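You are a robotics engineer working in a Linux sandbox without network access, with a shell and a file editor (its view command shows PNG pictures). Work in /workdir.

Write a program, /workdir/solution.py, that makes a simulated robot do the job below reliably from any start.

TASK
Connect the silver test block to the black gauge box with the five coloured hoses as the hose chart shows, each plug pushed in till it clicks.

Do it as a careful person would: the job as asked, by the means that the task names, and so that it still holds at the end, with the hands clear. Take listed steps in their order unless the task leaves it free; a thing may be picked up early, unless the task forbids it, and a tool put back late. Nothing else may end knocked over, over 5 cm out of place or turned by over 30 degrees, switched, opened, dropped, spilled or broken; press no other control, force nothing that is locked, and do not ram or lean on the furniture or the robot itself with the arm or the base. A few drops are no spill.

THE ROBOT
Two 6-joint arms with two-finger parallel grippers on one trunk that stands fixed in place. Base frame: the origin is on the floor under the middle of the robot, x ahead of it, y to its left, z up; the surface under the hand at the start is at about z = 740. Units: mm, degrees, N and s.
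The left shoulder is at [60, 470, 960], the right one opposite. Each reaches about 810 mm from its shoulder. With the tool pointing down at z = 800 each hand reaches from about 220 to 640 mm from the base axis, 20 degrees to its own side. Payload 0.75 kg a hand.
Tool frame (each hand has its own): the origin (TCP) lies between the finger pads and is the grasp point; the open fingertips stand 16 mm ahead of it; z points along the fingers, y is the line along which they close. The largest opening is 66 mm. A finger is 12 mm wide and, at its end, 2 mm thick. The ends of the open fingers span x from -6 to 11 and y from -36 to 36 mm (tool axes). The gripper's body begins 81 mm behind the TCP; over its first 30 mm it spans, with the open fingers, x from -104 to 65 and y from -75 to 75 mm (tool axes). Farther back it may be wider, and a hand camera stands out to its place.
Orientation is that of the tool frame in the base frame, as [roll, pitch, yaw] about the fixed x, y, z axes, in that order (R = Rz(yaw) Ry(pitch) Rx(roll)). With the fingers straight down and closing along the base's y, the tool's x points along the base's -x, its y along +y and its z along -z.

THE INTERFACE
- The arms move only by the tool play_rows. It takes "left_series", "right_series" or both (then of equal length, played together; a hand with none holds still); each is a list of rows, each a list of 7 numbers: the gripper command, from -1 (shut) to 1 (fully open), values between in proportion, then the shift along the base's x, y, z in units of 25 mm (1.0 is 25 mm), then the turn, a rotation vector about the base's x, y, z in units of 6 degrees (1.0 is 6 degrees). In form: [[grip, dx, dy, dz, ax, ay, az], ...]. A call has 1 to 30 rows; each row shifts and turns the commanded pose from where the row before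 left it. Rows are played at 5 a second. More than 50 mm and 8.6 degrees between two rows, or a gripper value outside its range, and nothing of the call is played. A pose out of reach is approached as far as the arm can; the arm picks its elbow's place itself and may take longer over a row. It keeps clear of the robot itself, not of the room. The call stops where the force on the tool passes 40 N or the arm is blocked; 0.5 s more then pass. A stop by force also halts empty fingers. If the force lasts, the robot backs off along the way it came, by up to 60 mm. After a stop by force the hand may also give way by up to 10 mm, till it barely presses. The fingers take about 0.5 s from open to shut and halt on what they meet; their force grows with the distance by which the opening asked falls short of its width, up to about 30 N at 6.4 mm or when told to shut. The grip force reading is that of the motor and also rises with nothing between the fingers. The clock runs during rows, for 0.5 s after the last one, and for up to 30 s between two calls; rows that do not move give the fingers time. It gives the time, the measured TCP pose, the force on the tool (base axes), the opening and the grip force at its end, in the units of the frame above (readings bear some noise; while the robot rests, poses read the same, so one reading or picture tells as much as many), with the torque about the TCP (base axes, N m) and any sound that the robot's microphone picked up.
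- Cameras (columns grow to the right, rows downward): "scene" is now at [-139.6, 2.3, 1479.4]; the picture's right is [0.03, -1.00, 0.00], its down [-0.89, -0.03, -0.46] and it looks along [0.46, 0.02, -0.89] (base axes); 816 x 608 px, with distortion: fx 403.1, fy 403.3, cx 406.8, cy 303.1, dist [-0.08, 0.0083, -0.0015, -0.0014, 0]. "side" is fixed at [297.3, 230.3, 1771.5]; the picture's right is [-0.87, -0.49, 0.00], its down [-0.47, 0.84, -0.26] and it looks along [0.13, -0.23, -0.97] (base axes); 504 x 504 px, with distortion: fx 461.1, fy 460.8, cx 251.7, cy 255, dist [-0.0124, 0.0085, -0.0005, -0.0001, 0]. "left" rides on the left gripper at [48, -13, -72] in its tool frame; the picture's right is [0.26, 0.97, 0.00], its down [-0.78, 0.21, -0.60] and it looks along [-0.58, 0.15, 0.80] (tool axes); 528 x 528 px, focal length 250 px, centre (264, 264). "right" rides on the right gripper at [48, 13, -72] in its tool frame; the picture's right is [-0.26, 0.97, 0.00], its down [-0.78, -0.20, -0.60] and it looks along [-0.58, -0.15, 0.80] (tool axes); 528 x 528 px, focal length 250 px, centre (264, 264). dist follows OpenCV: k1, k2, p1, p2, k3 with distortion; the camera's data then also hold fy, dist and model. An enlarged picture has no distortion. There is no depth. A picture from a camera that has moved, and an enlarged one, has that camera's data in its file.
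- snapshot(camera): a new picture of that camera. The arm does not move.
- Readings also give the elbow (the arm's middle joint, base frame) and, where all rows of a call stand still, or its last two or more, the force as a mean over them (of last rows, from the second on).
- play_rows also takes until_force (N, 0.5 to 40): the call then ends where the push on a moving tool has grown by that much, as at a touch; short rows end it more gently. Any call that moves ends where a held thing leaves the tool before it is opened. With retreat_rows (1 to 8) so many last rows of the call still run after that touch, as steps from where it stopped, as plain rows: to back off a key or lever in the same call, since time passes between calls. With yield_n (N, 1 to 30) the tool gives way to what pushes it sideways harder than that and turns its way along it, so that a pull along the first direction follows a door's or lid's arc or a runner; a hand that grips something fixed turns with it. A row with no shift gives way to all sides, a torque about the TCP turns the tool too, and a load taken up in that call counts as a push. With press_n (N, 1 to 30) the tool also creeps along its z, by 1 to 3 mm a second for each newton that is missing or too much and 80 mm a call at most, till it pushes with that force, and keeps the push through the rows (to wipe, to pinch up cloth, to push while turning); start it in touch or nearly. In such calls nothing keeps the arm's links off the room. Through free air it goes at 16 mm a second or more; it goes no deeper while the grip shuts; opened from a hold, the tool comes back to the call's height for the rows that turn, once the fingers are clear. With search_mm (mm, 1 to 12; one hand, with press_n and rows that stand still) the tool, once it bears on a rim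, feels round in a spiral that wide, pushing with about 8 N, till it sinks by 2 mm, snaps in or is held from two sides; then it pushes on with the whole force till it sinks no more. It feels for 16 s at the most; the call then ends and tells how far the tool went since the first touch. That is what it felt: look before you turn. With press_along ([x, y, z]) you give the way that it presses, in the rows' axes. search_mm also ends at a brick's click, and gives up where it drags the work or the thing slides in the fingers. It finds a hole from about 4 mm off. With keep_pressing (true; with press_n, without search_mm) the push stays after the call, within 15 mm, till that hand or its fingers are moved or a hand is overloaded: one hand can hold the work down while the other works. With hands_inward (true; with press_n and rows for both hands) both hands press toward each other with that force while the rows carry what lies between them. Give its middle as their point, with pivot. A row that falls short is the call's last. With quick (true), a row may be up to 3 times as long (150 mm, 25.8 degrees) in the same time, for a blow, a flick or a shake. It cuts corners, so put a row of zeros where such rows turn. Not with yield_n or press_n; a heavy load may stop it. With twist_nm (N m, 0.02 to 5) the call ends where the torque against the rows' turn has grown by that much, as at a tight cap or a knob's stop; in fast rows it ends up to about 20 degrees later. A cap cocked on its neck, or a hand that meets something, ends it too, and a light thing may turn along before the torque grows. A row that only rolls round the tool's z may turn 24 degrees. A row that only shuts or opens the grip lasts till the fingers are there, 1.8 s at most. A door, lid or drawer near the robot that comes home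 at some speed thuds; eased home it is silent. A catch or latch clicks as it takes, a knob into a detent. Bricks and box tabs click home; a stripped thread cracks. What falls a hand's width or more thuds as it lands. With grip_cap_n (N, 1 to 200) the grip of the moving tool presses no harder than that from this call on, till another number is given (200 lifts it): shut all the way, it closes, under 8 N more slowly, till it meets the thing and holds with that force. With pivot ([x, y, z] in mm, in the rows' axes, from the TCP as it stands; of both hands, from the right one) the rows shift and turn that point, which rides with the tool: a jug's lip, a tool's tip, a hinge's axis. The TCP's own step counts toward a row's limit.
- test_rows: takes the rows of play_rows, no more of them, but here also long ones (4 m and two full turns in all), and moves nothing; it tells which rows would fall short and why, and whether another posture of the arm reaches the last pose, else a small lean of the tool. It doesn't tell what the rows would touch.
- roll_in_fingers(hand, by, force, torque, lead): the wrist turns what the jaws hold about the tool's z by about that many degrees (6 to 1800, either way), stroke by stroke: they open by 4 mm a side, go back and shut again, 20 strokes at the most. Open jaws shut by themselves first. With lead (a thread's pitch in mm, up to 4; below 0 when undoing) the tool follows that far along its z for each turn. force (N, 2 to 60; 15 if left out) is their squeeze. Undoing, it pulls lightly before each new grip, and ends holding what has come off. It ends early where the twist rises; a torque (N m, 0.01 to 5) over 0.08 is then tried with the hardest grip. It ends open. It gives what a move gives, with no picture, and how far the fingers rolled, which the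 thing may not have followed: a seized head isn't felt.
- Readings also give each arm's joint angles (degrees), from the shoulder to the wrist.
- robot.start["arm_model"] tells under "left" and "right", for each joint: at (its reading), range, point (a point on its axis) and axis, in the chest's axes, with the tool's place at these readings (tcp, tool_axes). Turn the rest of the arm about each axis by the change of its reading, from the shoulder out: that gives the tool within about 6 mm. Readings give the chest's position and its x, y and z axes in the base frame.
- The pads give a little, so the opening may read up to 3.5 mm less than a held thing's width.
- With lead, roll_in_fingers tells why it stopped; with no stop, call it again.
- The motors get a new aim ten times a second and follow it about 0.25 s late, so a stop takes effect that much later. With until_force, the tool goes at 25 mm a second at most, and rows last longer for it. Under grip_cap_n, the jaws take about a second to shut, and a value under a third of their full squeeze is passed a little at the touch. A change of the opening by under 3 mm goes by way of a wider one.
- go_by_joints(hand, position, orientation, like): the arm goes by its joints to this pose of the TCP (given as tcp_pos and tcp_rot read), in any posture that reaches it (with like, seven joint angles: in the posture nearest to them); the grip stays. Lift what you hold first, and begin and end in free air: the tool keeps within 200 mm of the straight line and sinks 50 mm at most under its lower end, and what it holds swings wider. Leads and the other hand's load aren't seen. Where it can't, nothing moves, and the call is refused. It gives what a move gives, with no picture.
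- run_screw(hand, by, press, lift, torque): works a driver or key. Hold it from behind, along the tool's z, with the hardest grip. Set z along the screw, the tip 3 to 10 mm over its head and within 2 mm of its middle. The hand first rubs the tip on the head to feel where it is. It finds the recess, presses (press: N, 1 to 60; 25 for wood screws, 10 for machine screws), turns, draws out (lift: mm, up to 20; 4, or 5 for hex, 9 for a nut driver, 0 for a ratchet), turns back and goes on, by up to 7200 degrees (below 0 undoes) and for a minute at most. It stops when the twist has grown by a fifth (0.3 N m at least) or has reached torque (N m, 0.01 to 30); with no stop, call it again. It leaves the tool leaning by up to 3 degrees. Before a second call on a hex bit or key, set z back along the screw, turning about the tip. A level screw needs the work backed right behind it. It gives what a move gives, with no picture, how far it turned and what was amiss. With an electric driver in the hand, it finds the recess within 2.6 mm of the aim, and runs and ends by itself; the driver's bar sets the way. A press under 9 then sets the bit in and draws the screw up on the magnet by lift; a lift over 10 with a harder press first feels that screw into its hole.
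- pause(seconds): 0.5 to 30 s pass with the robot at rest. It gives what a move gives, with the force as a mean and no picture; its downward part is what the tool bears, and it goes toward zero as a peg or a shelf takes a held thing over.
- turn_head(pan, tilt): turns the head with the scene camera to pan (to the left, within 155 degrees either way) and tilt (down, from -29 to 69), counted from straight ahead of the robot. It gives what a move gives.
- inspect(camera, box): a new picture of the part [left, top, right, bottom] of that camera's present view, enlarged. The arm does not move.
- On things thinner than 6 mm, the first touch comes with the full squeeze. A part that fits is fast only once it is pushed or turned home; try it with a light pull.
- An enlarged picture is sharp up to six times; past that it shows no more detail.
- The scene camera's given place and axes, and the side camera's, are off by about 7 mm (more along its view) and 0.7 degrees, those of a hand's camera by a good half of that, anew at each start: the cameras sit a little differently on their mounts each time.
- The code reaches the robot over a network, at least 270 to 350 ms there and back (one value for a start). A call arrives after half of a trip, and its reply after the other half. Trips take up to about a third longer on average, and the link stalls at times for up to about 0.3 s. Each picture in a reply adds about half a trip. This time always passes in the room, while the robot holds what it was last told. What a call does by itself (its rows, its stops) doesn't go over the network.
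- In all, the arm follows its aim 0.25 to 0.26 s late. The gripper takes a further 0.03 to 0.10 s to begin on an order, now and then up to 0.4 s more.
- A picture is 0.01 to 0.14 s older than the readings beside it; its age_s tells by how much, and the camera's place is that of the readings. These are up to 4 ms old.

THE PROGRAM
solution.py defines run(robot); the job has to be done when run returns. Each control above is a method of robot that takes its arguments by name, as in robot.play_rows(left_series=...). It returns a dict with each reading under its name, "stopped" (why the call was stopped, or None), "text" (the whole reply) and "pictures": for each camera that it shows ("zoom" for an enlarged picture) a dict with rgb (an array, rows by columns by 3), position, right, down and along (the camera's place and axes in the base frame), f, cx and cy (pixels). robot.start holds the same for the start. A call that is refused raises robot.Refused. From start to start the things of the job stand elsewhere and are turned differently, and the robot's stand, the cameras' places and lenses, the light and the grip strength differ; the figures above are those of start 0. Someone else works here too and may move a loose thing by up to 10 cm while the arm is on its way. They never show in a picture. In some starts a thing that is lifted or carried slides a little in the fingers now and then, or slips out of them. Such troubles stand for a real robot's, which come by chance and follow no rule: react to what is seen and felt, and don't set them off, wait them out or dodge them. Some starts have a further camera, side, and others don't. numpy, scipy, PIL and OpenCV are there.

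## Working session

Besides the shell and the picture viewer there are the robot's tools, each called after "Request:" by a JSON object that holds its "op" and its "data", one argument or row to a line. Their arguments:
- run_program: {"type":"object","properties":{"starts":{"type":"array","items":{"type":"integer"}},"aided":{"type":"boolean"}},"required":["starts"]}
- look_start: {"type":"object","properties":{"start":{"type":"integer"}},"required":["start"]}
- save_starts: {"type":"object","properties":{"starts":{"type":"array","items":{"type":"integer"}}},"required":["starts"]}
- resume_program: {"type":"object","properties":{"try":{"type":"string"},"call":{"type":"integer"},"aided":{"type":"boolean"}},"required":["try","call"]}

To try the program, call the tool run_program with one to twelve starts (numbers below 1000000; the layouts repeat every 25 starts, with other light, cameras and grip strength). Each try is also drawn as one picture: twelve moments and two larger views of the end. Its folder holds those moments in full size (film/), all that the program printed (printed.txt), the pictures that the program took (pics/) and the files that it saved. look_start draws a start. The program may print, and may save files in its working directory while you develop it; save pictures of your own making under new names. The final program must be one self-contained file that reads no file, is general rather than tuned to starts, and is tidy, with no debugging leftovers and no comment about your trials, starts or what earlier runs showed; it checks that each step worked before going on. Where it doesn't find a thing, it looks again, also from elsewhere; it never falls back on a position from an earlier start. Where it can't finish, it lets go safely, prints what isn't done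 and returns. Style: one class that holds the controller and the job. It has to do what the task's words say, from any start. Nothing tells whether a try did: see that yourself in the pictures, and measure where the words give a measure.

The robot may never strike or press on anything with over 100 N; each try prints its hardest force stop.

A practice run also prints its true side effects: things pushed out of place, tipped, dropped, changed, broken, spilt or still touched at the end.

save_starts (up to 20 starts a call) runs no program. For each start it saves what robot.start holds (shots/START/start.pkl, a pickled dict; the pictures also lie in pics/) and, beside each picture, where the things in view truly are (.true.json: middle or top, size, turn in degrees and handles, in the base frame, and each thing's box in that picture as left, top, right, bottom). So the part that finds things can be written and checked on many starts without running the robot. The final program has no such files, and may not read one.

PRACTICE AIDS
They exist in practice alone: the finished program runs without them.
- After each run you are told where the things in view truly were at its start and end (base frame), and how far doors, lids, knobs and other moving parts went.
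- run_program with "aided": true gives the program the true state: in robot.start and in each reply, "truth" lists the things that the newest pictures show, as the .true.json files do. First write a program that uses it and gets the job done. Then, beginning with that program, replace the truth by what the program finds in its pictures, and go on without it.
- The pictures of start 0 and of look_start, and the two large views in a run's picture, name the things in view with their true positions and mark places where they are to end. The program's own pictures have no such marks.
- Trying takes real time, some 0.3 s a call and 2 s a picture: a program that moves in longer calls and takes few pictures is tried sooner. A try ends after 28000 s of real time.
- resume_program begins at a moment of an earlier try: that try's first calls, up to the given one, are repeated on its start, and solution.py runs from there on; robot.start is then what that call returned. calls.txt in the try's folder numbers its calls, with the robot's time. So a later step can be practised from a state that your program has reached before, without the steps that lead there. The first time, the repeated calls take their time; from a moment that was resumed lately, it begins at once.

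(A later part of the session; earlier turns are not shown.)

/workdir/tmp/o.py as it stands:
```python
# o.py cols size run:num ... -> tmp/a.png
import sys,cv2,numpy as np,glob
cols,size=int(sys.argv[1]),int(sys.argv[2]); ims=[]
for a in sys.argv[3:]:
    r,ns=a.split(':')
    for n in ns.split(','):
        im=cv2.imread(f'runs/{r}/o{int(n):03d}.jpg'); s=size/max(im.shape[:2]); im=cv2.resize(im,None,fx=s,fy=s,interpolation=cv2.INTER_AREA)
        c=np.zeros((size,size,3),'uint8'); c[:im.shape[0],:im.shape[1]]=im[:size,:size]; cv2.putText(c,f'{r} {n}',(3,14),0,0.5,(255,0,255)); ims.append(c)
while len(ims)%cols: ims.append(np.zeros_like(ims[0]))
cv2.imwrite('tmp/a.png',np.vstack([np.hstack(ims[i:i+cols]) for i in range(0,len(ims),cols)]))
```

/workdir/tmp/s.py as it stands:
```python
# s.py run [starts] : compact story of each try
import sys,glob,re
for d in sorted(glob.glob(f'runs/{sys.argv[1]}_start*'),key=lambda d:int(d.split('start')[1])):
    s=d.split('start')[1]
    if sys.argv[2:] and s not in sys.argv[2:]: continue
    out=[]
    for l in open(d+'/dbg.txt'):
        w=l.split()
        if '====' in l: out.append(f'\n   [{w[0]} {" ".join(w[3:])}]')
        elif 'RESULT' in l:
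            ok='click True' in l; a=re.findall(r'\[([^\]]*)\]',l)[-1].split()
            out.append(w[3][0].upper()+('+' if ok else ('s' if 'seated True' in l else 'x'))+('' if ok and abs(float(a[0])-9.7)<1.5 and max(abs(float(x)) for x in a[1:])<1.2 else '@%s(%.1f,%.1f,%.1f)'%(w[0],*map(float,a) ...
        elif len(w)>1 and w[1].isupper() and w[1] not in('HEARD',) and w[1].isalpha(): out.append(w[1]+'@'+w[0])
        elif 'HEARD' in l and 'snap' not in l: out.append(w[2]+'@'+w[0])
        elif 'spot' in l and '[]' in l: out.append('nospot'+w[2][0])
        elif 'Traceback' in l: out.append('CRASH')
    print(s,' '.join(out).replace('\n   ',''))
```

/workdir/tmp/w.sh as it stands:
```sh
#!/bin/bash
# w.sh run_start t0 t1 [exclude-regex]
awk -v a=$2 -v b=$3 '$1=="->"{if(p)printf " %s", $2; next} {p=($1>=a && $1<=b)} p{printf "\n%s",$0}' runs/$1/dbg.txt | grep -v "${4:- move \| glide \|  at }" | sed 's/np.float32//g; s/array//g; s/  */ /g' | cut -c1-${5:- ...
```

```bash
cd /workdir; python3 tmp/s.py 027
```

```text
12 [10.8 yellow] Lx@84.8(2.6,-2.7,-1.1) Lx@113.8(2.2,-1.8,-0.8) Lx@142.9(1.3,-1.0,-2.8) R+@174.0(12.0,0.0,0.5) LAY@177.4 [192.2 yellow] Lx@245.3(2.3,-2.2,-2.2) Lx@273.0(-0.4,-2.0,-2.1) Lx@301.9(2.1,-1.1,-2.7) LAY@304.2 [318.2 white] L+@384.3(11.9,0.3,-0.5) R+ [423.7 yellow] Lx@475.8(0.1,-1.1,-2.0) Lx@504.7(0.2,-2.3,-2.5) Lx@533.9(1.4,-1.1,-2.0) LAY@536.2 [550.3 yellow] Lx@603.6(0.5,-1.2,-2.9) Lx@631.3(-0.1,-1.8,-2.5) Lx@660.4(-0.1,-1.6,-3.2) LAY@662.7 [676.9 green] MISSED@704.2 [712.1 yellow] Lx@763.2(1.0,-1.7,-3.6) Lx@792.1(1.2,-1.8,-2.9) Lx@821.0(0.5,-1.3,-1.9) LAY@823.3 [837.2 yellow] Lx@890.0(0.8,-2.2,-2.9) Lx@919.6(1.6,-1.8,-1.0) Lx@949.2(2.3,-2.0,-1.5) LAY@951.5 [965.6 red] R+@1030.9(12.2,-0.8,0.1) L+@1062.7(10.2,-0.4,-1.4)
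13 [10.7 red] L+ R+@108.3(11.8,0.3,-0.3) [116.2 blue] R+ L+@213.6(12.6,0.7,0.1) [221.2 white] BADHOLD@244.2 MISSED@247.9 [255.5 yellow] MISSED@263.9 [272.6 green] R+@336.0(11.3,-0.0,-0.7) L+ [374.8 white] L+@437.6(12.8,0.2,-0.7) R+@470.9(11.5,0.1,0.1) [479.2 yellow] MISSED@486.7 [495.1 yellow] FETCH@495.1 [510.4 yellow] FETCH@510.4
14 [10.4 white] L+ R+ [118.0 blue] R+ L+ [219.0 yellow] MISSED@236.4 [247.1 red] FETCH@247.1 LAY@263.2 [276.5 yellow] MISSED@284.6 [293.4 red] STOPPED@332.2 LAY@332.2 LAY@340.7 [355.0 red] R+ L+ [452.6 green] R+ L+ [565.8 yellow] FETCH@565.8 STOPPED@579.1
15 [10.5 red] BADHOLD@35.5 MISSED@39.6 [47.3 yellow] L+@115.0(11.5,0.6,0.1) R+ [155.1 white] L+ R+@247.8(12.0,0.2,-0.5) [255.2 green] L+@325.2(11.2,0.1,0.4) R+@357.3(11.9,-0.2,0.4) [363.9 red] STOPPED@387.6 R+@428.4(11.3,0.2,-0.5) L+ [465.5 blue] FETCH@465.5 STOPPED@479.3 [485.8 blue] FETCH@485.8 STOPPED@500.4 LAY@500.4 [512.3 blue] L+@577.8(11.5,0.2,-0.6) BADHOLD@584.1 LAY@584.1 [600.4 blue] R+
16 [11.2 yellow] L+ R+@116.3(11.9,-0.3,-0.1) [124.0 green] L+ R+@223.0(11.7,-0.3,-0.2) [230.6 red] R+ L+ [340.2 blue] L+ R+ [447.8 white] R+@515.1(11.7,-0.1,0.2) BADHOLD@520.9 LAY@520.9 [536.6 white] L+
17 [10.7 yellow] L+ NOSOCKET@89.7 NOSOCKET@100.2 NOSOCKET@110.8 LAY@113.7 [128.8 yellow] NOSOCKET@163.5 NOSOCKET@174.0 NOSOCKET@184.7 LAY@187.6 [202.2 yellow] NOSOCKET@236.9 NOSOCKET@247.5 NOSOCKET@258.0 LAY@260.9 [275.9 red] STOPPED@310.4 MISSED@313.5 STOPPED@315.7 [329.8 yellow] NOSOCKET@363.6 NOSOCKET@374.2 NOSOCKET@384.7 LAY@387.6 [402.9 red] NOSOCKET@444.6 R+ L+ [518.3 blue] R+ L+ [626.0 green] R+ L+ [742.0 yellow] R+
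18 [10.8 yellow] L+ R+ [116.4 red] L+@181.4(11.2,0.6,0.3) R+ [221.6 white] thud@253.9 L+@287.7(12.5,1.1,-1.1) R+@321.5(11.2,-0.1,0.6) [329.7 blue] BADHOLD@351.1 MISSED@354.8 [361.9 blue] L+ R+@458.0(11.6,-0.3,-0.1)
20 [10.5 yellow] L+ R+@103.6(11.3,0.1,0.7) [110.9 red] R+ L+ [210.7 white] L+@279.1(11.4,0.4,-0.4) R+@311.0(12.0,-0.2,0.2) [318.4 blue] R+ L+ [417.2 green] R+@479.4(11.9,-0.1,-0.2) L+@511.7(11.7,0.3,-0.4)
21 [10.8 red] L+ R+ [118.0 blue] thud@141.8 L+@184.2(11.6,-0.2,0.1) R+ [223.7 yellow] BADHOLD@280.4 R+@315.8(11.3,-0.2,-0.4) LAY@319.2 [335.2 yellow] L+ [414.3 white] L+ R+ [514.9 green] R+@585.3(11.6,0.1,0.5) L+
22 [10.9 blue] L+ R+ [113.7 yellow] FETCH@113.7 LAY@129.5 [144.7 yellow] R+ L+ [250.7 red] STOPPED@275.4 R+ L+ [366.7 green] MISSED@395.0 [403.1 white] L+@470.8(12.0,0.3,0.1) R+ [512.0 green] L+ R+
23 [10.7 yellow] Ls@96.3(26.8,1.8,13.3) BADHOLD@101.7 R+ LAY@135.6 [151.0 yellow] MISSED@160.6 [177.4 yellow] MISSED@187.6 [203.9 white] BADHOLD@227.6 MISSED@231.4 [239.7 yellow] FETCH@239.7 LAY@257.3 [268.0 white] R+ BADHOLD@337.9 LAY@337.9 [353.1 white] L+@407.2(11.3,-0.2,-0.5) [415.1 green] L+ R+ [518.2 blue] STOPPED@542.9 L+ R+@623.9(13.8,-0.0,2.2)
24 [10.6 yellow] R+ L+ [118.4 red] R+ L+@213.2(12.2,0.9,0.3) [221.1 blue] MISSED@229.5 [238.2 white] L+ R+ [341.0 blue] MISSED@348.5 [356.9 blue] FETCH@356.9 [372.4 blue] FETCH@372.4 [388.1 blue] FETCH@388.1 [403.8 blue] FETCH@403.8
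```

```bash
cd /workdir; tmp/w.sh 027_start12 0 86 'hose\|lying\|spot\|order' 190
```

```text
 3.2 move left [350 250 900] err [-2.5 1.6 -2.1] [-0.03 0.74 -0.15]
 3.2 move right [ 350 -250 900] err [-2.4 -2.6 2.6] [0.82 1.24 0.47]
 3.2 mount left [ 0.56 -0.49 -6.96] 0.78 [-0.15 -0.22 4.82] o001
 3.2 mount right [ 1.03 -0.56 -2.21] 0.91 [-0.12 -0.27 4.73] o002
 9.3 move left [300 470 980] err [ 1.5 -1. 4.8] [ 1.06 0.21 -0.2 ]
 9.3 move right [ 300 -470 980] err [0.3 1.3 3. ] [-0.99 0.85 0.4 ]
 10.8 box left [531.75 305.75] 7.95 1.24 1.72
 10.8 box right [493.75 -14.25] -17.55 1.10 1.28
 10.8 ==== connect yellow
 20.4 move left [419. 390. 823.5] err [-3.9 2. -5. ] [ 1.15 0.45 -0.37]
 20.4 move right [ 406. -170. 823.5] err [-1. -1.8 -9.2] [-1.8 0.09 0.36]
 20.4 grasp left 0 0 [22.0, 28.0]
 20.4 grasp right 0 0 [22.0, 28.0]
 36.5 move left [403.43 379.9 781.17] err [ 0.67 -2.1 1.43] [ 0.47 2.6 -0.01]
 36.5 move right [ 406.17 -165.61 777.43] err [-0.77 -0.19 1.77] [-0. -0.18 0.1 ]
 36.5 grasp left 0 0 [22.0, 28.0]
 36.5 grasp right 0 0 [22.0, 28.0]
 41.3 move left [410.6 367.38 763. ] err [ 0.2 -0.68 0.4 ] [-0.19 0.17 0.16]
 41.3 move right [ 402.77 -174.17 756.79] err [-1.17 -0.23 2.21] [-0.07 -0.09 -0.48]
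 46.2 move left [411.92 381.47 807.66] err [-0.02 -0.47 -0.36] [ 0.3 0.01 -0.4 ]
 46.2 move right [ 402.5 -160.22 802.4 ] err [ 0.6 -0.48 -5.2 ] [-0.27 0.66 0.32]
 46.2 held left [ 2.58 0.46 11.19] pitch 22.63 yaw -0.62 q 0.57 gap 13.80 o009
 46.2 held right [ 1.84 -0.53 11.37] pitch 21.11 yaw 0.86 q 0.76 gap 13.90 o010
 57.9 move left [439.03 217.55 825. ] err [ 0.97 4.05 -5.9 ] [2.66 1.01 0.17]
 57.9 move right [379.02 -95.88 825. ] err [ 1.08 -0.22 1.8 ] [ 0.19 1.75 -0.03]
 60.4 move left [460.89 220.05 789.33] err [-2.49 0.45 0.67] [-0.3 0.09 0.07]
 60.4 held left [ 2.82 0.45 11.1 ] pitch 22.73 yaw -0.75 q 0.57 gap 13.90 o011
 60.4 socket left q 0.67 shown 0.80 sd [1.04 0.22 0.45] [0.66 1.45 1.33] rel [64.69 18.15 -7.17] o012
 60.4 at [524.24 244.05 775.28] [ 0.31 10.65 -2.94] skew [ 1. -2.75 4.07]
 63.8 move left [477.09 234.27 786.45] err [-1.69 -1.07 -0.45] [-0.05 0.1 -0.23]
 63.8 held left [ 2.79 0.45 11.13] pitch 22.68 yaw -0.81 q 0.56 gap 13.90 o013
 63.8 socket left q 0.58 shown 0.80 sd [0.57 0.11 0.24] [0.54 0.86 0.78] rel [45.2 2.2 0.78] o014
 63.8 at [521.56 243.16 774.88] [-2.68 -0.9 -0.39] skew [ 0.42 -1.85 3.46]
 66.6 move left [481.99 236.48 786.18] err [-0.69 0.12 -1.08] [0.17 0.37 0.21]
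 68.0 glide left [ 4.74 -0.36 1.23] err [-1. -0.37 -1.73] [-1 1 -1 1 1 -1]
 68.0 held left [ 2.85 0.45 11.06] pitch 22.71 yaw -0.66 q 0.57 gap 13.80 o015
 68.0 socket left q 0.52 shown 0.63 sd [0.53 0.11 0.22] [0.41 0.57 0.52] rel [35.66 0.41 1.48] o016
 68.0 at [521.84 243.2 774.28] [ 0.27 0.05 -0.61] skew [ 0.42 -1.74 3.57]
 70.6 glide left [4.28 0.38 1.34] err [-0.49 -0.18 -0.58] [-1 1 -1 1 1 -1]
 72.0 glide left [3.03 0.2 0.67] err [ 0.15 -0.54 0.03] [-1 1 -1 1 1 -1]
 73.3 glide left [ 1.83 0.51 -0.07] err [ 0.05 -0.06 0.57] [-1 1 -1 1 1 -1]
 74.6 glide left [ 1.46 0.14 -0.53] err [-0.46 0.53 0.03] [-1 1 -1 1 0 -1]
 74.6 lined [57.29 0.2 -1. ] q [ 34.68 35.53 95.38 -26.38 40.19 65.31]
 75.9 slide F 0.0 [-0.36 0.51 -0.57] lead [-0.22 1.18 -0.64 0.26 0.43 -0.27] [-16.1, 6.4, 3.6] 
 77.1 slide F 0.7 [ 0.45 -0.99 -0.27] lead [-0.45 1.14 -0.65 0. 0.47 -0.23] [-16.7, 3.2, 3.5] 
 78.4 slide F 1.7 [ 2.35 -1.19 -0.17] lead [-0.51 1. -0.56 -0.27 0.45 -0.01] [-19.9, 5.8, 3.2] 
 79.7 slide F 1.7 [ 2.36 -1.45 -0.66] lead [-0.66 1.06 -0.74 -0.47 0.38 -0.11] [-23.3, 7.7, 4.6] 
 81.0 slide F 3.3 [ 2.42 -1.72 -0.66] lead [-0.98 0.91 -0.82 -0.7 0.21 -0.25] [-23.4, 4.9, 4.1] 
 82.2 slide F 4.9 [ 2.48 -1.83 -0.81] lead [-1.23 0.76 -0.9 -1.09 0.05 -0.12] [-22.9, 2.3, 4.4] 
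 83.5 slide F 6.4 [ 2.57 -1.99 -1.01] lead [-1.51 0.64 -1.08 -1.31 0.02 -0.06] [-29.4, 2.8, 3.6] 
 84.8 RESULT yellow left lean [22. 0.] seated False click False [ 2.58 -2.72 -1.11]
```

```bash
cd /workdir; python3 tmp/o.py 3 500 027_start12:1,9,11,14,15,16; grep -c . runs/027_start12/dbg.txt; grep 'held left\|socket left\|   at' runs/027_start12/dbg.txt | sed -n '1,200p' | grep -A2 'held left' | awk 'NR<45' | cut -c1-140
```

```text
1126
 46.2 held left [ 2.58  0.46 11.19] pitch 22.63 yaw -0.62 q 0.57 gap 13.80
 60.4 held left [ 2.82  0.45 11.1 ] pitch 22.73 yaw -0.75 q 0.57 gap 13.90
 60.4 socket left q 0.67 shown 0.80 sd [1.04 0.22 0.45] [0.66 1.45 1.33] rel [64.69 18.15 -7.17]
 60.4    at [524.24 244.05 775.28] [ 0.31 10.65 -2.94] skew [ 1.   -2.75  4.07]
 63.8 held left [ 2.79  0.45 11.13] pitch 22.68 yaw -0.81 q 0.56 gap 13.90
 63.8 socket left q 0.58 shown 0.80 sd [0.57 0.11 0.24] [0.54 0.86 0.78] rel [45.2   2.2   0.78]
 63.8    at [521.56 243.16 774.88] [-2.68 -0.9  -0.39] skew [ 0.42 -1.85  3.46]
 68.0 held left [ 2.85  0.45 11.06] pitch 22.71 yaw -0.66 q 0.57 gap 13.80
 68.0 socket left q 0.52 shown 0.63 sd [0.53 0.11 0.22] [0.41 0.57 0.52] rel [35.66  0.41  1.48]
 68.0    at [521.84 243.2  774.28] [ 0.27  0.05 -0.61] skew [ 0.42 -1.74  3.57]
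 89.6 held left [ 2.84  0.46 11.11] pitch 22.65 yaw -0.23 q 0.57 gap 13.80
 89.6 socket left q 0.69 shown 0.86 sd [0.81 0.15 0.33] [0.6  1.1  0.95] rel [60.51  3.46 -3.21]
 89.6    at [522.93 241.96 773.82] [-1.31 -2.1  -1.46] skew [ 1.61 -1.15  4.77]
 92.7 held left [ 2.87  0.44 11.08] pitch 22.66 yaw -0.24 q 0.57 gap 13.80
 92.7 socket left q 0.61 shown 0.80 sd [0.55 0.09 0.23] [0.52 0.81 0.77] rel [44.34  2.3   0.85]
 92.7    at [521.83 243.25 774.36] [-1.1   1.29  0.55] skew [ 0.75 -1.15  3.64]
 96.9 held left [ 2.89  0.44 11.04] pitch 22.67 yaw -0.15 q 0.57 gap 13.80
 96.9 socket left q 0.50 shown 0.57 sd [0.52 0.1  0.22] [0.43 0.58 0.54] rel [35.34 -0.28 -0.  ]
 96.9    at [522.19 243.34 774.18] [ 0.36  0.09 -0.19] skew [ 0.63 -1.02  3.71]
118.6 held left [ 2.87  0.45 11.08] pitch 22.69 yaw -0.08 q 0.58 gap 13.80
118.6 socket left q 0.72 shown 1.00 sd [0.54 0.09 0.21] [0.53 0.95 0.98] rel [64.37  6.34 -2.56]
118.6    at [524.51 243.5  775.15] [1.59 1.55 1.34] skew [ 1.22 -2.59  4.64]
121.8 held left [ 2.84  0.46 11.13] pitch 22.66 yaw -0.11 q 0.55 gap 13.80
121.8 socket left q 0.55 shown 0.77 sd [0.56 0.1  0.25] [0.55 0.87 0.83] rel [43.49  1.06  0.65]
121.8    at [521.77 243.08 774.76] [-2.75 -0.43 -0.4 ] skew [ 0.67 -1.89  3.56]
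126.0 held left [ 2.89  0.45 11.06] pitch 22.67 yaw -0.07 q 0.58 gap 13.80
126.0 socket left q 0.55 shown 0.57 sd [0.63 0.13 0.27] [0.41 0.58 0.52] rel [34.65  1.97 -0.75]
126.0    at [522.5  243.26 774.5 ] [ 0.74  0.19 -0.26] skew [ 0.58 -1.71  3.52]
--
212.8 held left [ 1.28  0.39 12.32] pitch 24.12 yaw 0.05 q 0.56 gap 13.90
220.1 held left [ 1.21  0.39 12.34] pitch 24.06 yaw 0.14 q 0.56 gap 13.90
220.1 socket left q 0.70 shown 1.00 sd [0.57 0.08 0.22] [0.51 0.95 0.91] rel [61.85  5.56 -2.14]
220.1    at [525.16 243.63 775.25] [0.4  0.13 0.1 ] skew [ 1.17 -2.42  4.73]
223.1 held left [ 1.22  0.39 12.33] pitch 24.06 yaw 0.14 q 0.56 gap 13.90
223.1 socket left q 0.58 shown 0.78 sd [0.56 0.08 0.23] [0.53 0.88 0.84] rel [45.08  1.1   1.06]
223.1    at [522.68 243.68 775.  ] [-2.49  0.05 -0.25] skew [ 0.68 -1.78  3.72]
227.3 held left [ 1.23  0.39 12.32] pitch 24.06 yaw 0.15 q 0.54 gap 13.90
227.3 socket left q 0.54 shown 0.54 sd [0.55 0.09 0.22] [0.42 0.58 0.54] rel [34.83  0.57 -0.26]
227.3    at [522.9  243.56 774.74] [ 0.22 -0.12 -0.26] skew [ 0.73 -1.63  3.69]
250.1 held left [ 1.19  0.41 12.41] pitch 24.04 yaw 0.08 q 0.57 gap 13.80
250.1 socket left q 0.67 shown 0.87 sd [0.83 0.12 0.32] [0.59 1.18 1.  ] rel [59.88  3.51 -2.11]
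250.1    at [523.99 242.78 773.76] [-1.18 -0.85 -1.49] skew [ 1.64 -0.78  5.01]
253.2 held left [ 1.22  0.4  12.37] pitch 24.05 yaw 0.05 q 0.58 gap 13.80
253.2 socket left q 0.61 shown 0.93 sd [0.39 0.06 0.16] [0.45 0.73 0.78] rel [47.39  4.97  0.04]
```

View /workdir/tmp/a.png

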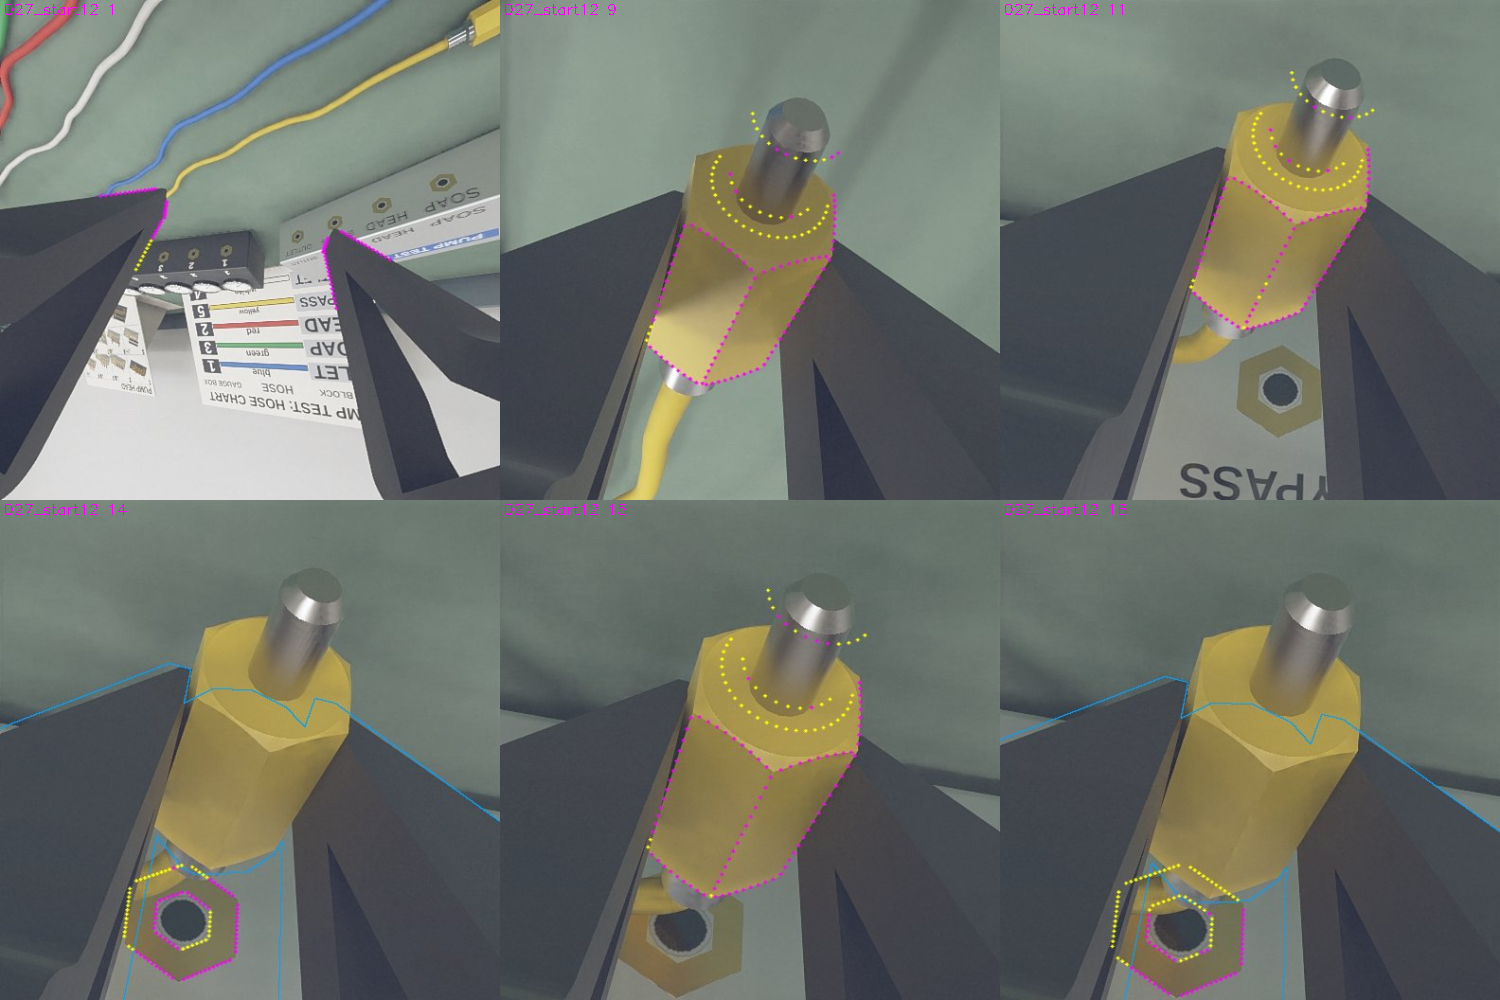

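```bash
cd /workdir; tmp/w.sh 027_start12 10 46 'move' 190; echo; grep -h 'spot' runs/027_start*/dbg.txt | sed 's/np.float32//g; s/array//g; s/  */ /g' | awk '{print}' | grep -o '(0\.[0-9]*))\|(1\.0))' | sort | uniq -c | sort -k2 | awk '{printf "%s:%s ",$2,$1}'; python3 tmp/o.py 3 500 027_start12:3,4,5
```

```text
 10.8 box left [531.75 305.75] 7.95 1.24 1.72
 10.8 box right [493.75 -14.25] -17.55 1.10 1.28
 10.8 hose blue 571 set() [('right', ([ 369., -145.]), -90.0, (1.39), set()), ('left', ([377., 415.]), 90.0, (1.35), set())]
 10.8 hose green 599 set() [('right', ([ 244., -136.]), -90.0, (1.4), set()), ('left', ([252., 423.]), 95.0, (1.31), set())]
 10.8 hose red 571 set() [('right', ([ 260., -243.]), -85.0, (1.39), set()), ('left', ([272., 314.]), 90.0, (1.38), set())]
 10.8 hose yellow 568 set() [('left', ([419., 390.]), 85.0, (1.32), set()), ('right', ([ 406., -170.]), -90.0, (1.2), set())]
 10.8 hose white 603 set() [('left', ([321., 421.]), 85.0, (1.4), set()), ('right', ([ 289., -138.]), -90.0, (1.31), set())]
 10.8 order ('yellow', 'white', 'red', 'blue', 'green') [np.float64(-0.3), np.float64(-0.4), np.float64(0.1), np.float64(-0.5), np.float64(-0.1), np.float64(0.2), np.float64(-0.2), np.float6
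 10.8 ==== connect yellow
 20.4 spot left [(([-16., -21.]), -80.0, (0.99), (0.0))]
 20.4 lying left [404.26 367.17 750.72] [ 1.26 -1.83 2.22] yaw -86.24 rel [50.73 7.86 52.35] -25.32 q 0.48 o003
 20.4 spot right [(([ -1., -11.]), -90.0, (1.33), (0.83))]
 20.4 lying right [ 405.55 -177.84 746.77] [ 0.55 3.16 -1.73] yaw -92.92 rel [21.6 -0.87 63.41] 22.34 q 0.72 o004
 20.4 grasp left 0 0 [22.0, 28.0]
 20.4 grasp right 0 0 [22.0, 28.0]
 36.5 lying left [410.77 363.73 752.57] [ 6.5 -3.45 1.86] yaw -87.45 rel [-1.39 7.1 33.35] 21.37 q 0.70 o005
 36.5 lying right [ 402.6 -177.58 746.28] [-2.94 0.25 -0.48] yaw -92.78 rel [ 1.78 -4.17 34.88] 22.17 q 0.76 o006
 36.5 grasp left 0 0 [22.0, 28.0]
 36.5 grasp right 0 0 [22.0, 28.0]
 41.3 lying left [411.29 364.33 752.2 ] [ 0.53 0.6 -0.37] yaw -87.38 rel [ 2.69 0.58 11.37] 22.31 q 0.58 o007
 41.3 lying right [ 401.5 -177.46 746.23] [-1.11 0.12 -0.06] yaw -92.66 rel [ 1.86 -1.34 12.86] 22.11 q 0.71 o008

(0.0)):5 (0.12)):1 (0.14)):1 (0.16)):1 (0.17)):6 (0.23)):1 (0.28)):3 (0.33)):23 (0.34)):1 (0.36)):3 (0.42)):2 (0.45)):1 (0.46)):1 (0.48)):4 (0.5)):34 (0.51)):1 (0.54)):2 (0.55)):1 (0.58)):1 (0.59)):1 (0.61)):2 (0.62)):1 (0.63)):1 (0.64)):1 (0.65)):2 (0.66)):2 (0.67)):19 (0.68)):1 (0.74)):1 (0.79)):2 (0.83)):13 (0.98)):1 (1.0)):19 
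```

View /workdir/tmp/a.png

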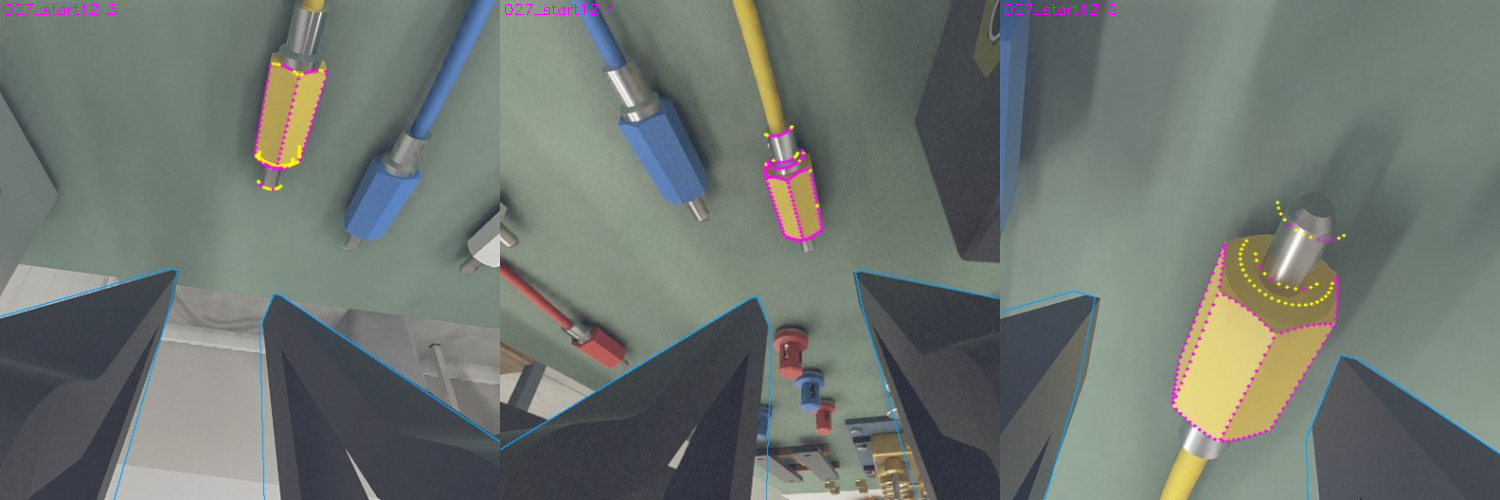

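```bash
cd /workdir; grep 'spot\|hose yellow\|====' runs/027_start12/dbg.txt | sed 's/np.float32//g; s/array//g; s/  */ /g' | cut -c1-170; tmp/w.sh 027_start12 676 712 'move\|hose' 190
```

```text
 10.8 hose yellow 568 set() [('left', ([419., 390.]), 85.0, (1.32), set()), ('right', ([ 406., -170.]), -90.0, (1.2), set())]
 10.8 ==== connect yellow
 20.4 spot left [(([-16., -21.]), -80.0, (0.99), (0.0))]
 20.4 spot right [(([ -1., -11.]), -90.0, (1.33), (0.83))]
192.2 hose yellow 520 set() [('left', ([417., 201.]), 50.0, (1.0), set())]
192.2 ==== connect yellow
201.8 spot left [(([3.15, 3.73]), 55.0, (0.9), (0.61))]
318.2 hose yellow 522 set() [('left', ([415., 288.]), 85.0, (0.98), set())]
318.2 ==== connect white
327.2 spot left [(([ 0.75, -7.28]), 90.0, (1.07), (0.33))]
327.2 spot right [(([11.24, -1.34]), -85.0, (1.02), (0.34)), (([-30.76, 25.66]), 90.0, (0.48), (0.36))]
423.7 hose yellow 525 {'white'} [('left', ([415., 288.]), 85.0, (0.97), set())]
423.7 ==== connect yellow
432.2 spot left [(([2.82, 1.09]), 90.0, (0.82), (0.28))]
550.3 hose yellow 522 set() [('left', ([315., 276.]), 85.0, (1.0), set())]
550.3 ==== connect yellow
559.2 spot left [(([3.17, 2.08]), 95.0, (0.83), (0.28))]
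676.9 hose yellow 564 set() [('left', ([424., 262.]), 65.0, (1.03), set())]
676.9 ==== connect green
685.6 spot right [(([15.13, -2.42]), -90.0, (1.17), (0.67))]
685.6 spot left [(([ 1.16, -2.24]), 90.0, (1.14), (0.5))]
712.1 hose yellow 565 set() [('left', ([424., 262.]), 65.0, (1.03), set())]
712.1 ==== connect yellow
720.2 spot left [(([1.16, 0.76]), 75.0, (0.86), (0.33)), (([22.16, 12.76]), 75.0, (0.82), (1.0))]
837.2 hose yellow 520 set() [('left', ([310., 238.]), 75.0, (1.03), set())]
837.2 ==== connect yellow
845.9 spot left [(([6.12, 5.69]), 80.0, (0.83), (0.36))]
965.6 hose yellow 518 set() [('left', ([426., 272.]), 65.0, (1.0), set())]
965.6 ==== connect red
975.0 spot right [(([17.13, -0.42]), -90.0, (1.11), (0.5))]
975.0 spot left [(([7.09, 0.62]), 90.0, (1.17), (0.5))]
1070.5 hose yellow 514 {'red'} [('left', ([424., 273.]), 60.0, (0.96), set())]

676.9 box left [532.25 305.75] 8.10 1.23 1.69
676.9 box right [493.75 -14. ] -17.70 1.11 1.27
676.9 order ('green', 'yellow', 'red', 'blue') [np.float64(1.2), np.float64(0.1), np.float64(0.4), np.float64(4.2), np.float64(4.7), np.float64(0.3)]
676.9 ==== connect green
685.6 spot right [(([15.13, -2.42]), -90.0, (1.17), (0.67))]
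685.6 lying right [ 246.67 -144.38 743.31] [-0.33 2.62 -5.19] yaw -92.14 rel [ 31.57 -13.13 63.92] 22.33 q 0.70 o121
685.6 spot left [(([ 1.16, -2.24]), 90.0, (1.14), (0.5))]
685.6 lying left [240.89 401.11 750.19] [ 2.89 -3.89 1.69] yaw 93.76 rel [39.62 17.57 62.29] 23.23 q 0.66 o122
685.6 test_rows: right hand would fall short: row 1 (row 1: the arm would meet the robot's body; short by 21.0 mm and 1.0 degrees; no clear posture reaches the last pose from here; it does w
685.6 grasp right 0 8 [22.0, 28.0]
685.6 test_rows: left hand would fall short: row 1 (row 1: the arm would meet the robot's body; short by 16.0 mm and 1.0 degrees; no clear posture reaches the last pose from here; it does wi
685.6 grasp left 0 8 [22.0, 28.0]
691.0 lying right [ 242.95 -146.12 742.96] [-3.71 -1.74 -0.35] yaw -92.24 rel [ 1.04 -4.5 33.85] 22.16 q 0.70 o123
691.0 lying left [240.44 401.52 750.79] [-0.45 0.41 0.6 ] yaw 93.74 rel [-0.06 0.48 32.06] 21.58 q 0.74 o124
691.0 test_rows: right hand would fall short: row 1 (row 1: the arm would meet the robot's body; short by 10.0 mm and 3.0 degrees; no clear posture reaches the last pose from here; it does w
691.0 grasp right 0 8 [22.0, 28.0]
691.0 test_rows: left hand would fall short: row 1 (row 1: the arm would meet the robot's body; short by 9.0 mm and 3.0 degrees; no clear posture reaches the last pose from here; it does wit
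691.0 grasp left 0 8 [22.0, 28.0]
696.4 lying right [ 242.15 -146.09 742.94] [-0.8 0.03 -0.02] yaw -92.19 rel [ 1.21 -3.64 17.68] 21.51 q 0.68 o125
696.4 lying left [241.77 402.02 750.86] [1.33 0.5 0.07] yaw 93.80 rel [ 1.53 -1.97 12.3 ] 21.84 q 0.67 o126
696.4 test_rows: right hand would fall short: row 1 (row 1: the arm would meet the robot's body; short by 8.0 mm and 8.0 degrees; no clear posture reaches the last pose from here; it does wi
696.4 test_rows: right hand would fall short: row 1 (row 1: the arm would meet the robot's body; short by 7.0 mm and 1.0 degrees; no clear posture reaches the last pose from here; it does wi
696.4 grasp right 0 14 [22.0, 28.0]
700.9 lying right [ 242.03 -146.9 742.22] [-0.12 -0.81 -0.72] yaw -92.21 rel [ 1.74 -4.12 19.37] 21.02 q 0.67 o127
700.9 test_rows: right hand would fall short: row 1 (row 1: the arm would meet the robot's body; short by 6.0 mm and 8.0 degrees; no clear posture reaches the last pose from here; it does wi
700.9 grasp right 0 8 [22.0, 28.0]
704.2 lying right [ 242.14 -146.29 742.8 ] [0.11 0.61 0.58] yaw -92.16 rel [ 1.13 -3.83 18.36] 21.44 q 0.67 o128
704.2 MISSED ['right']
```

```bash
cd /workdir; tmp/w.sh 027_start13 221 272 'move\|hose [bgrw]\|order\|box' 190;  tmp/w.sh 027_start13 479 530 'hose [bgrw]\|order\|box' 190
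```

```text
221.2 hose yellow 565 {'red', 'blue'} [('left', ([434., 303.]), 90.0, (1.33), set()), ('right', ([ 421., -253.]), -90.0, (1.29), set())]
221.2 ==== connect white
229.7 spot left [(([2.66, 6.92]), 80.0, (1.1), (0.61))]
229.7 lying left [283.76 316.91 751.13] [ 0.76 -7.09 2.63] yaw 86.60 rel [30.06 -4.81 62.56] 23.07 q 0.63 o043
229.7 spot right [(([-4.95, -1.24]), -90.0, (1.05), (0.33))]
229.7 lying right [ 302.11 -228.87 750.25] [0.11 5.13 1.75] yaw -88.28 rel [35.71 0.6 56.56] 22.72 q 0.72 o044
229.7 grasp left 0 0 [22.0, 28.0]
229.7 grasp right 0 0 [22.0, 28.0]
234.3 lying left [284.48 316.78 749.81] [ 0.72 -0.13 -1.32] yaw 86.43 rel [ 2.93 -1.44 33.44] 21.47 q 0.58 o045
234.3 lying right [ 302.23 -228.4 749.77] [ 0.12 0.48 -0.48] yaw -88.14 rel [ 3.2 1.15 32.55] 22.14 q 0.71 o046
234.3 grasp left 0 0 [22.0, 28.0]
234.3 grasp right 0 0 [22.0, 28.0]
238.9 lying left [283.85 316.3 749.18] [-0.63 -0.48 -0.63] yaw 86.36 rel [ 1.57 0.21 12.72] 21.83 q 0.63 o047
238.9 lying right [ 302.67 -228.63 749.5 ] [ 0.44 -0.23 -0.27] yaw -88.17 rel [ 2.27 1.09 11.22] 22.08 q 0.70 o048
244.2 held left [-0.56 0.5 13.04] pitch 19.56 yaw 0.20 q 0.32 gap 14.00 o049
244.2 BADHOLD left
244.2 held right [ 2.3 -0.39 10.39] pitch 22.07 yaw 1.44 q 0.65 gap 14.00 o050
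247.9 MISSED ['left']
255.5 hose yellow 565 {'red', 'blue'} [('left', ([434., 303.]), 90.0, (1.33), set()), ('right', ([ 421., -253.]), -90.0, (1.29), set())]
255.5 ==== connect yellow
263.9 spot left [(([3.66, 8.92]), 75.0, (1.2), (0.62))]
263.9 lying left [434.09 287.39 752.68] [ 0.09 -9.61 4.18] yaw 83.40 rel [30.52 -5.46 61.41] 24.76 q 0.50 o051
263.9 spot right [(([-3.95, -0.24]), -90.0, (1.12), (0.33))]
263.9 lying right [ 414.26 -258.33 749.83] [0.26 3.67 1.33] yaw -92.18 rel [33.99 -0.2 56.11] 22.74 q 0.70 o052
263.9 grasp right 0 0 [22.0, 28.0]
263.9 MISSED ['left']

479.2 move left [300 470 980] err [ 0.3 -4.5 17.9] [-0.56 -1.7 0.29]
479.2 move right [ 300 -470 980] err [ 2. 3.7 10.3] [ 0.14 -1.41 0.01]
479.2 hose yellow 566 {'red', 'white', 'green', 'blue'} [('left', ([434., 303.]), 90.0, (1.33), set()), ('right', ([ 421., -253.]), -90.0, (1.26), set())]
479.2 ==== connect yellow
486.7 move left [428.31 289. 823.5 ] err [ -1.01 2.4 -10.5 ] [1.3 1.01 0.02]
486.7 move right [ 417.84 -260.98 823.5 ] err [-3.74 -2.62 -8.5 ] [-1. 0.92 -0.18]
486.7 spot left [(([4.69, 8. ]), 80.0, (1.17), (0.54))]
486.7 lying left [433.65 288.67 750.02] [ 0.65 -8.33 1.52] yaw 82.43 rel [27.51 -7.38 56.86] 20.89 q 0.53 o093
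486.7 spot right [(([-3.84, -3.02]), -95.0, (1.15), (0.5))]
486.7 lying right [ 413.98 -258.23 749.94] [-0.02 5.77 1.44] yaw -92.21 rel [31.65 2.1 57.02] 22.76 q 0.70 o094
486.7 MISSED ['left', 'right']
491.6 move left [427.76 270.05 862.67] err [ 1.04 -0.15 0.23] [ 0. 0.18 -0.12]
491.6 move right [ 414.34 -242.12 864.78] err [ 1.86 0.42 -1.38] [-0.4 0.18 -0.18]
495.1 move left [300 470 980] err [ 2.2 -2.6 9.1] [-1.49 0.34 0.71]
495.1 move right [ 300 -470 980] err [1.5 1.9 9. ] [ 1.91 0.35 -0.42]
495.1 hose yellow 565 {'red', 'white', 'green', 'blue'} [('left', ([434., 303.]), 90.0, (1.33), set()), ('right', ([ 421., -253.]), -90.0, (1.26), set())]
495.1 ==== connect yellow
495.1 grasp left 0 -24 [22.0, 28.0]
495.1 FETCH left yellow [432. 194.] 98.25 18.68
503.4 move left [426.31 180. 823.5 ] err [ -2.91 5.3 -10.3 ] [ 1.52 0.85 -0.29]
503.4 take left [10.39 19.25] 86.94 22.00 False
507.1 move left [423.63 174.52 865.67] err [ 0.77 -2.12 -0.57] [0.21 0.19 0.34]
510.4 move left [300 470 980] err [ 1.1 -4.2 10.7] [-2.05 0.35 0.22]
510.4 move right [ 300 -470 980] err [ 0. 0.2 -3.6] [-0. 1.13 0.21]
510.4 hose yellow 565 {'red', 'white', 'green', 'blue'} [('left', ([434., 303.]), 90.0, (1.33), set()), ('right', ([ 421., -253.]), -90.0, (1.27), set())]
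510.4 ==== connect yellow
510.4 grasp left 0 -24 [22.0, 28.0]
510.4 FETCH left yellow [432. 194.] 98.25 18.68
518.6 move left [426.31 180. 823.5 ] err [-1.61 5.3 -9.5 ] [ 1.32 1.05 -0.15]
518.6 take left [10.46 19.39] 87.51 22.00 False
522.2 move left [424.87 174.61 867.3 ] err [ 0.73 -0.61 -1.9 ] [0.21 0.29 0.16]
525.5 move left [300 470 980] err [ 1.7 -2.2 12.1] [-1.77 0.21 0.11]
525.5 move right [ 300 -470 980] err [0.4 0.3 3.9] [-0.28 -1.13 0.21]
525.5 hose yellow 565 {'red', 'white', 'green', 'blue'} [('left', ([434., 303.]), 90.0, (1.33), set()), ('right', ([ 421., -253.]), -90.0, (1.27), set())]
```

```bash
cd /workdir; grep -n 'o0[3-5][0-9]' runs/027_start12/dbg.txt | head -0; tmp/w.sh 027_start12 192 228 'move\|hose [bgrw]\|order\|box\|glide\|  at' 150; python3 tmp/sv.py 3 640 027_start12:192,318,550 027_start18:116,221,329 027_start14:219,293,355
```

```text
192.2 hose yellow 520 set() [('left', ([417., 201.]), 50.0, (1.0), set())]
192.2 ==== connect yellow
201.8 spot left [(([3.15, 3.73]), 55.0, (0.9), (0.61))]
201.8 lying left [403.26 189.65 748.55] [-2.74 -2.35 0.05] yaw 38.76 rel [20.38 -6.78 59.09] 21.14 q 0.64 o035
201.8 grasp left 0 0 [22.0, 28.0]
204.9 lying left [404.84 191.48 747.81] [ 1.58 1.83 -0.73] yaw 39.19 rel [ 0.08 -0.16 33.73] 22.23 q 0.59 o036
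204.9 grasp left 0 0 [22.0, 28.0]
208.4 lying left [405.85 191.22 748.01] [ 1.01 -0.26 0.2 ] yaw 39.17 rel [ 1.59 0.86 12.69] 22.09 q 0.58 o037
212.8 held left [ 1.28 0.39 12.32] pitch 24.12 yaw 0.05 q 0.56 gap 13.90 o038
220.1 held left [ 1.21 0.39 12.34] pitch 24.06 yaw 0.14 q 0.56 gap 13.90 o039
220.1 socket left q 0.70 shown 1.00 sd [0.57 0.08 0.22] [0.51 0.95 0.91] rel [61.85 5.56 -2.14] o040
223.1 held left [ 1.22 0.39 12.33] pitch 24.06 yaw 0.14 q 0.56 gap 13.90 o041
223.1 socket left q 0.58 shown 0.78 sd [0.56 0.08 0.23] [0.53 0.88 0.84] rel [45.08 1.1 1.06] o042
227.3 held left [ 1.23 0.39 12.32] pitch 24.06 yaw 0.15 q 0.54 gap 13.90 o043
227.3 socket left q 0.54 shown 0.54 sd [0.55 0.09 0.22] [0.42 0.58 0.54] rel [34.83 0.57 -0.26] o044
```

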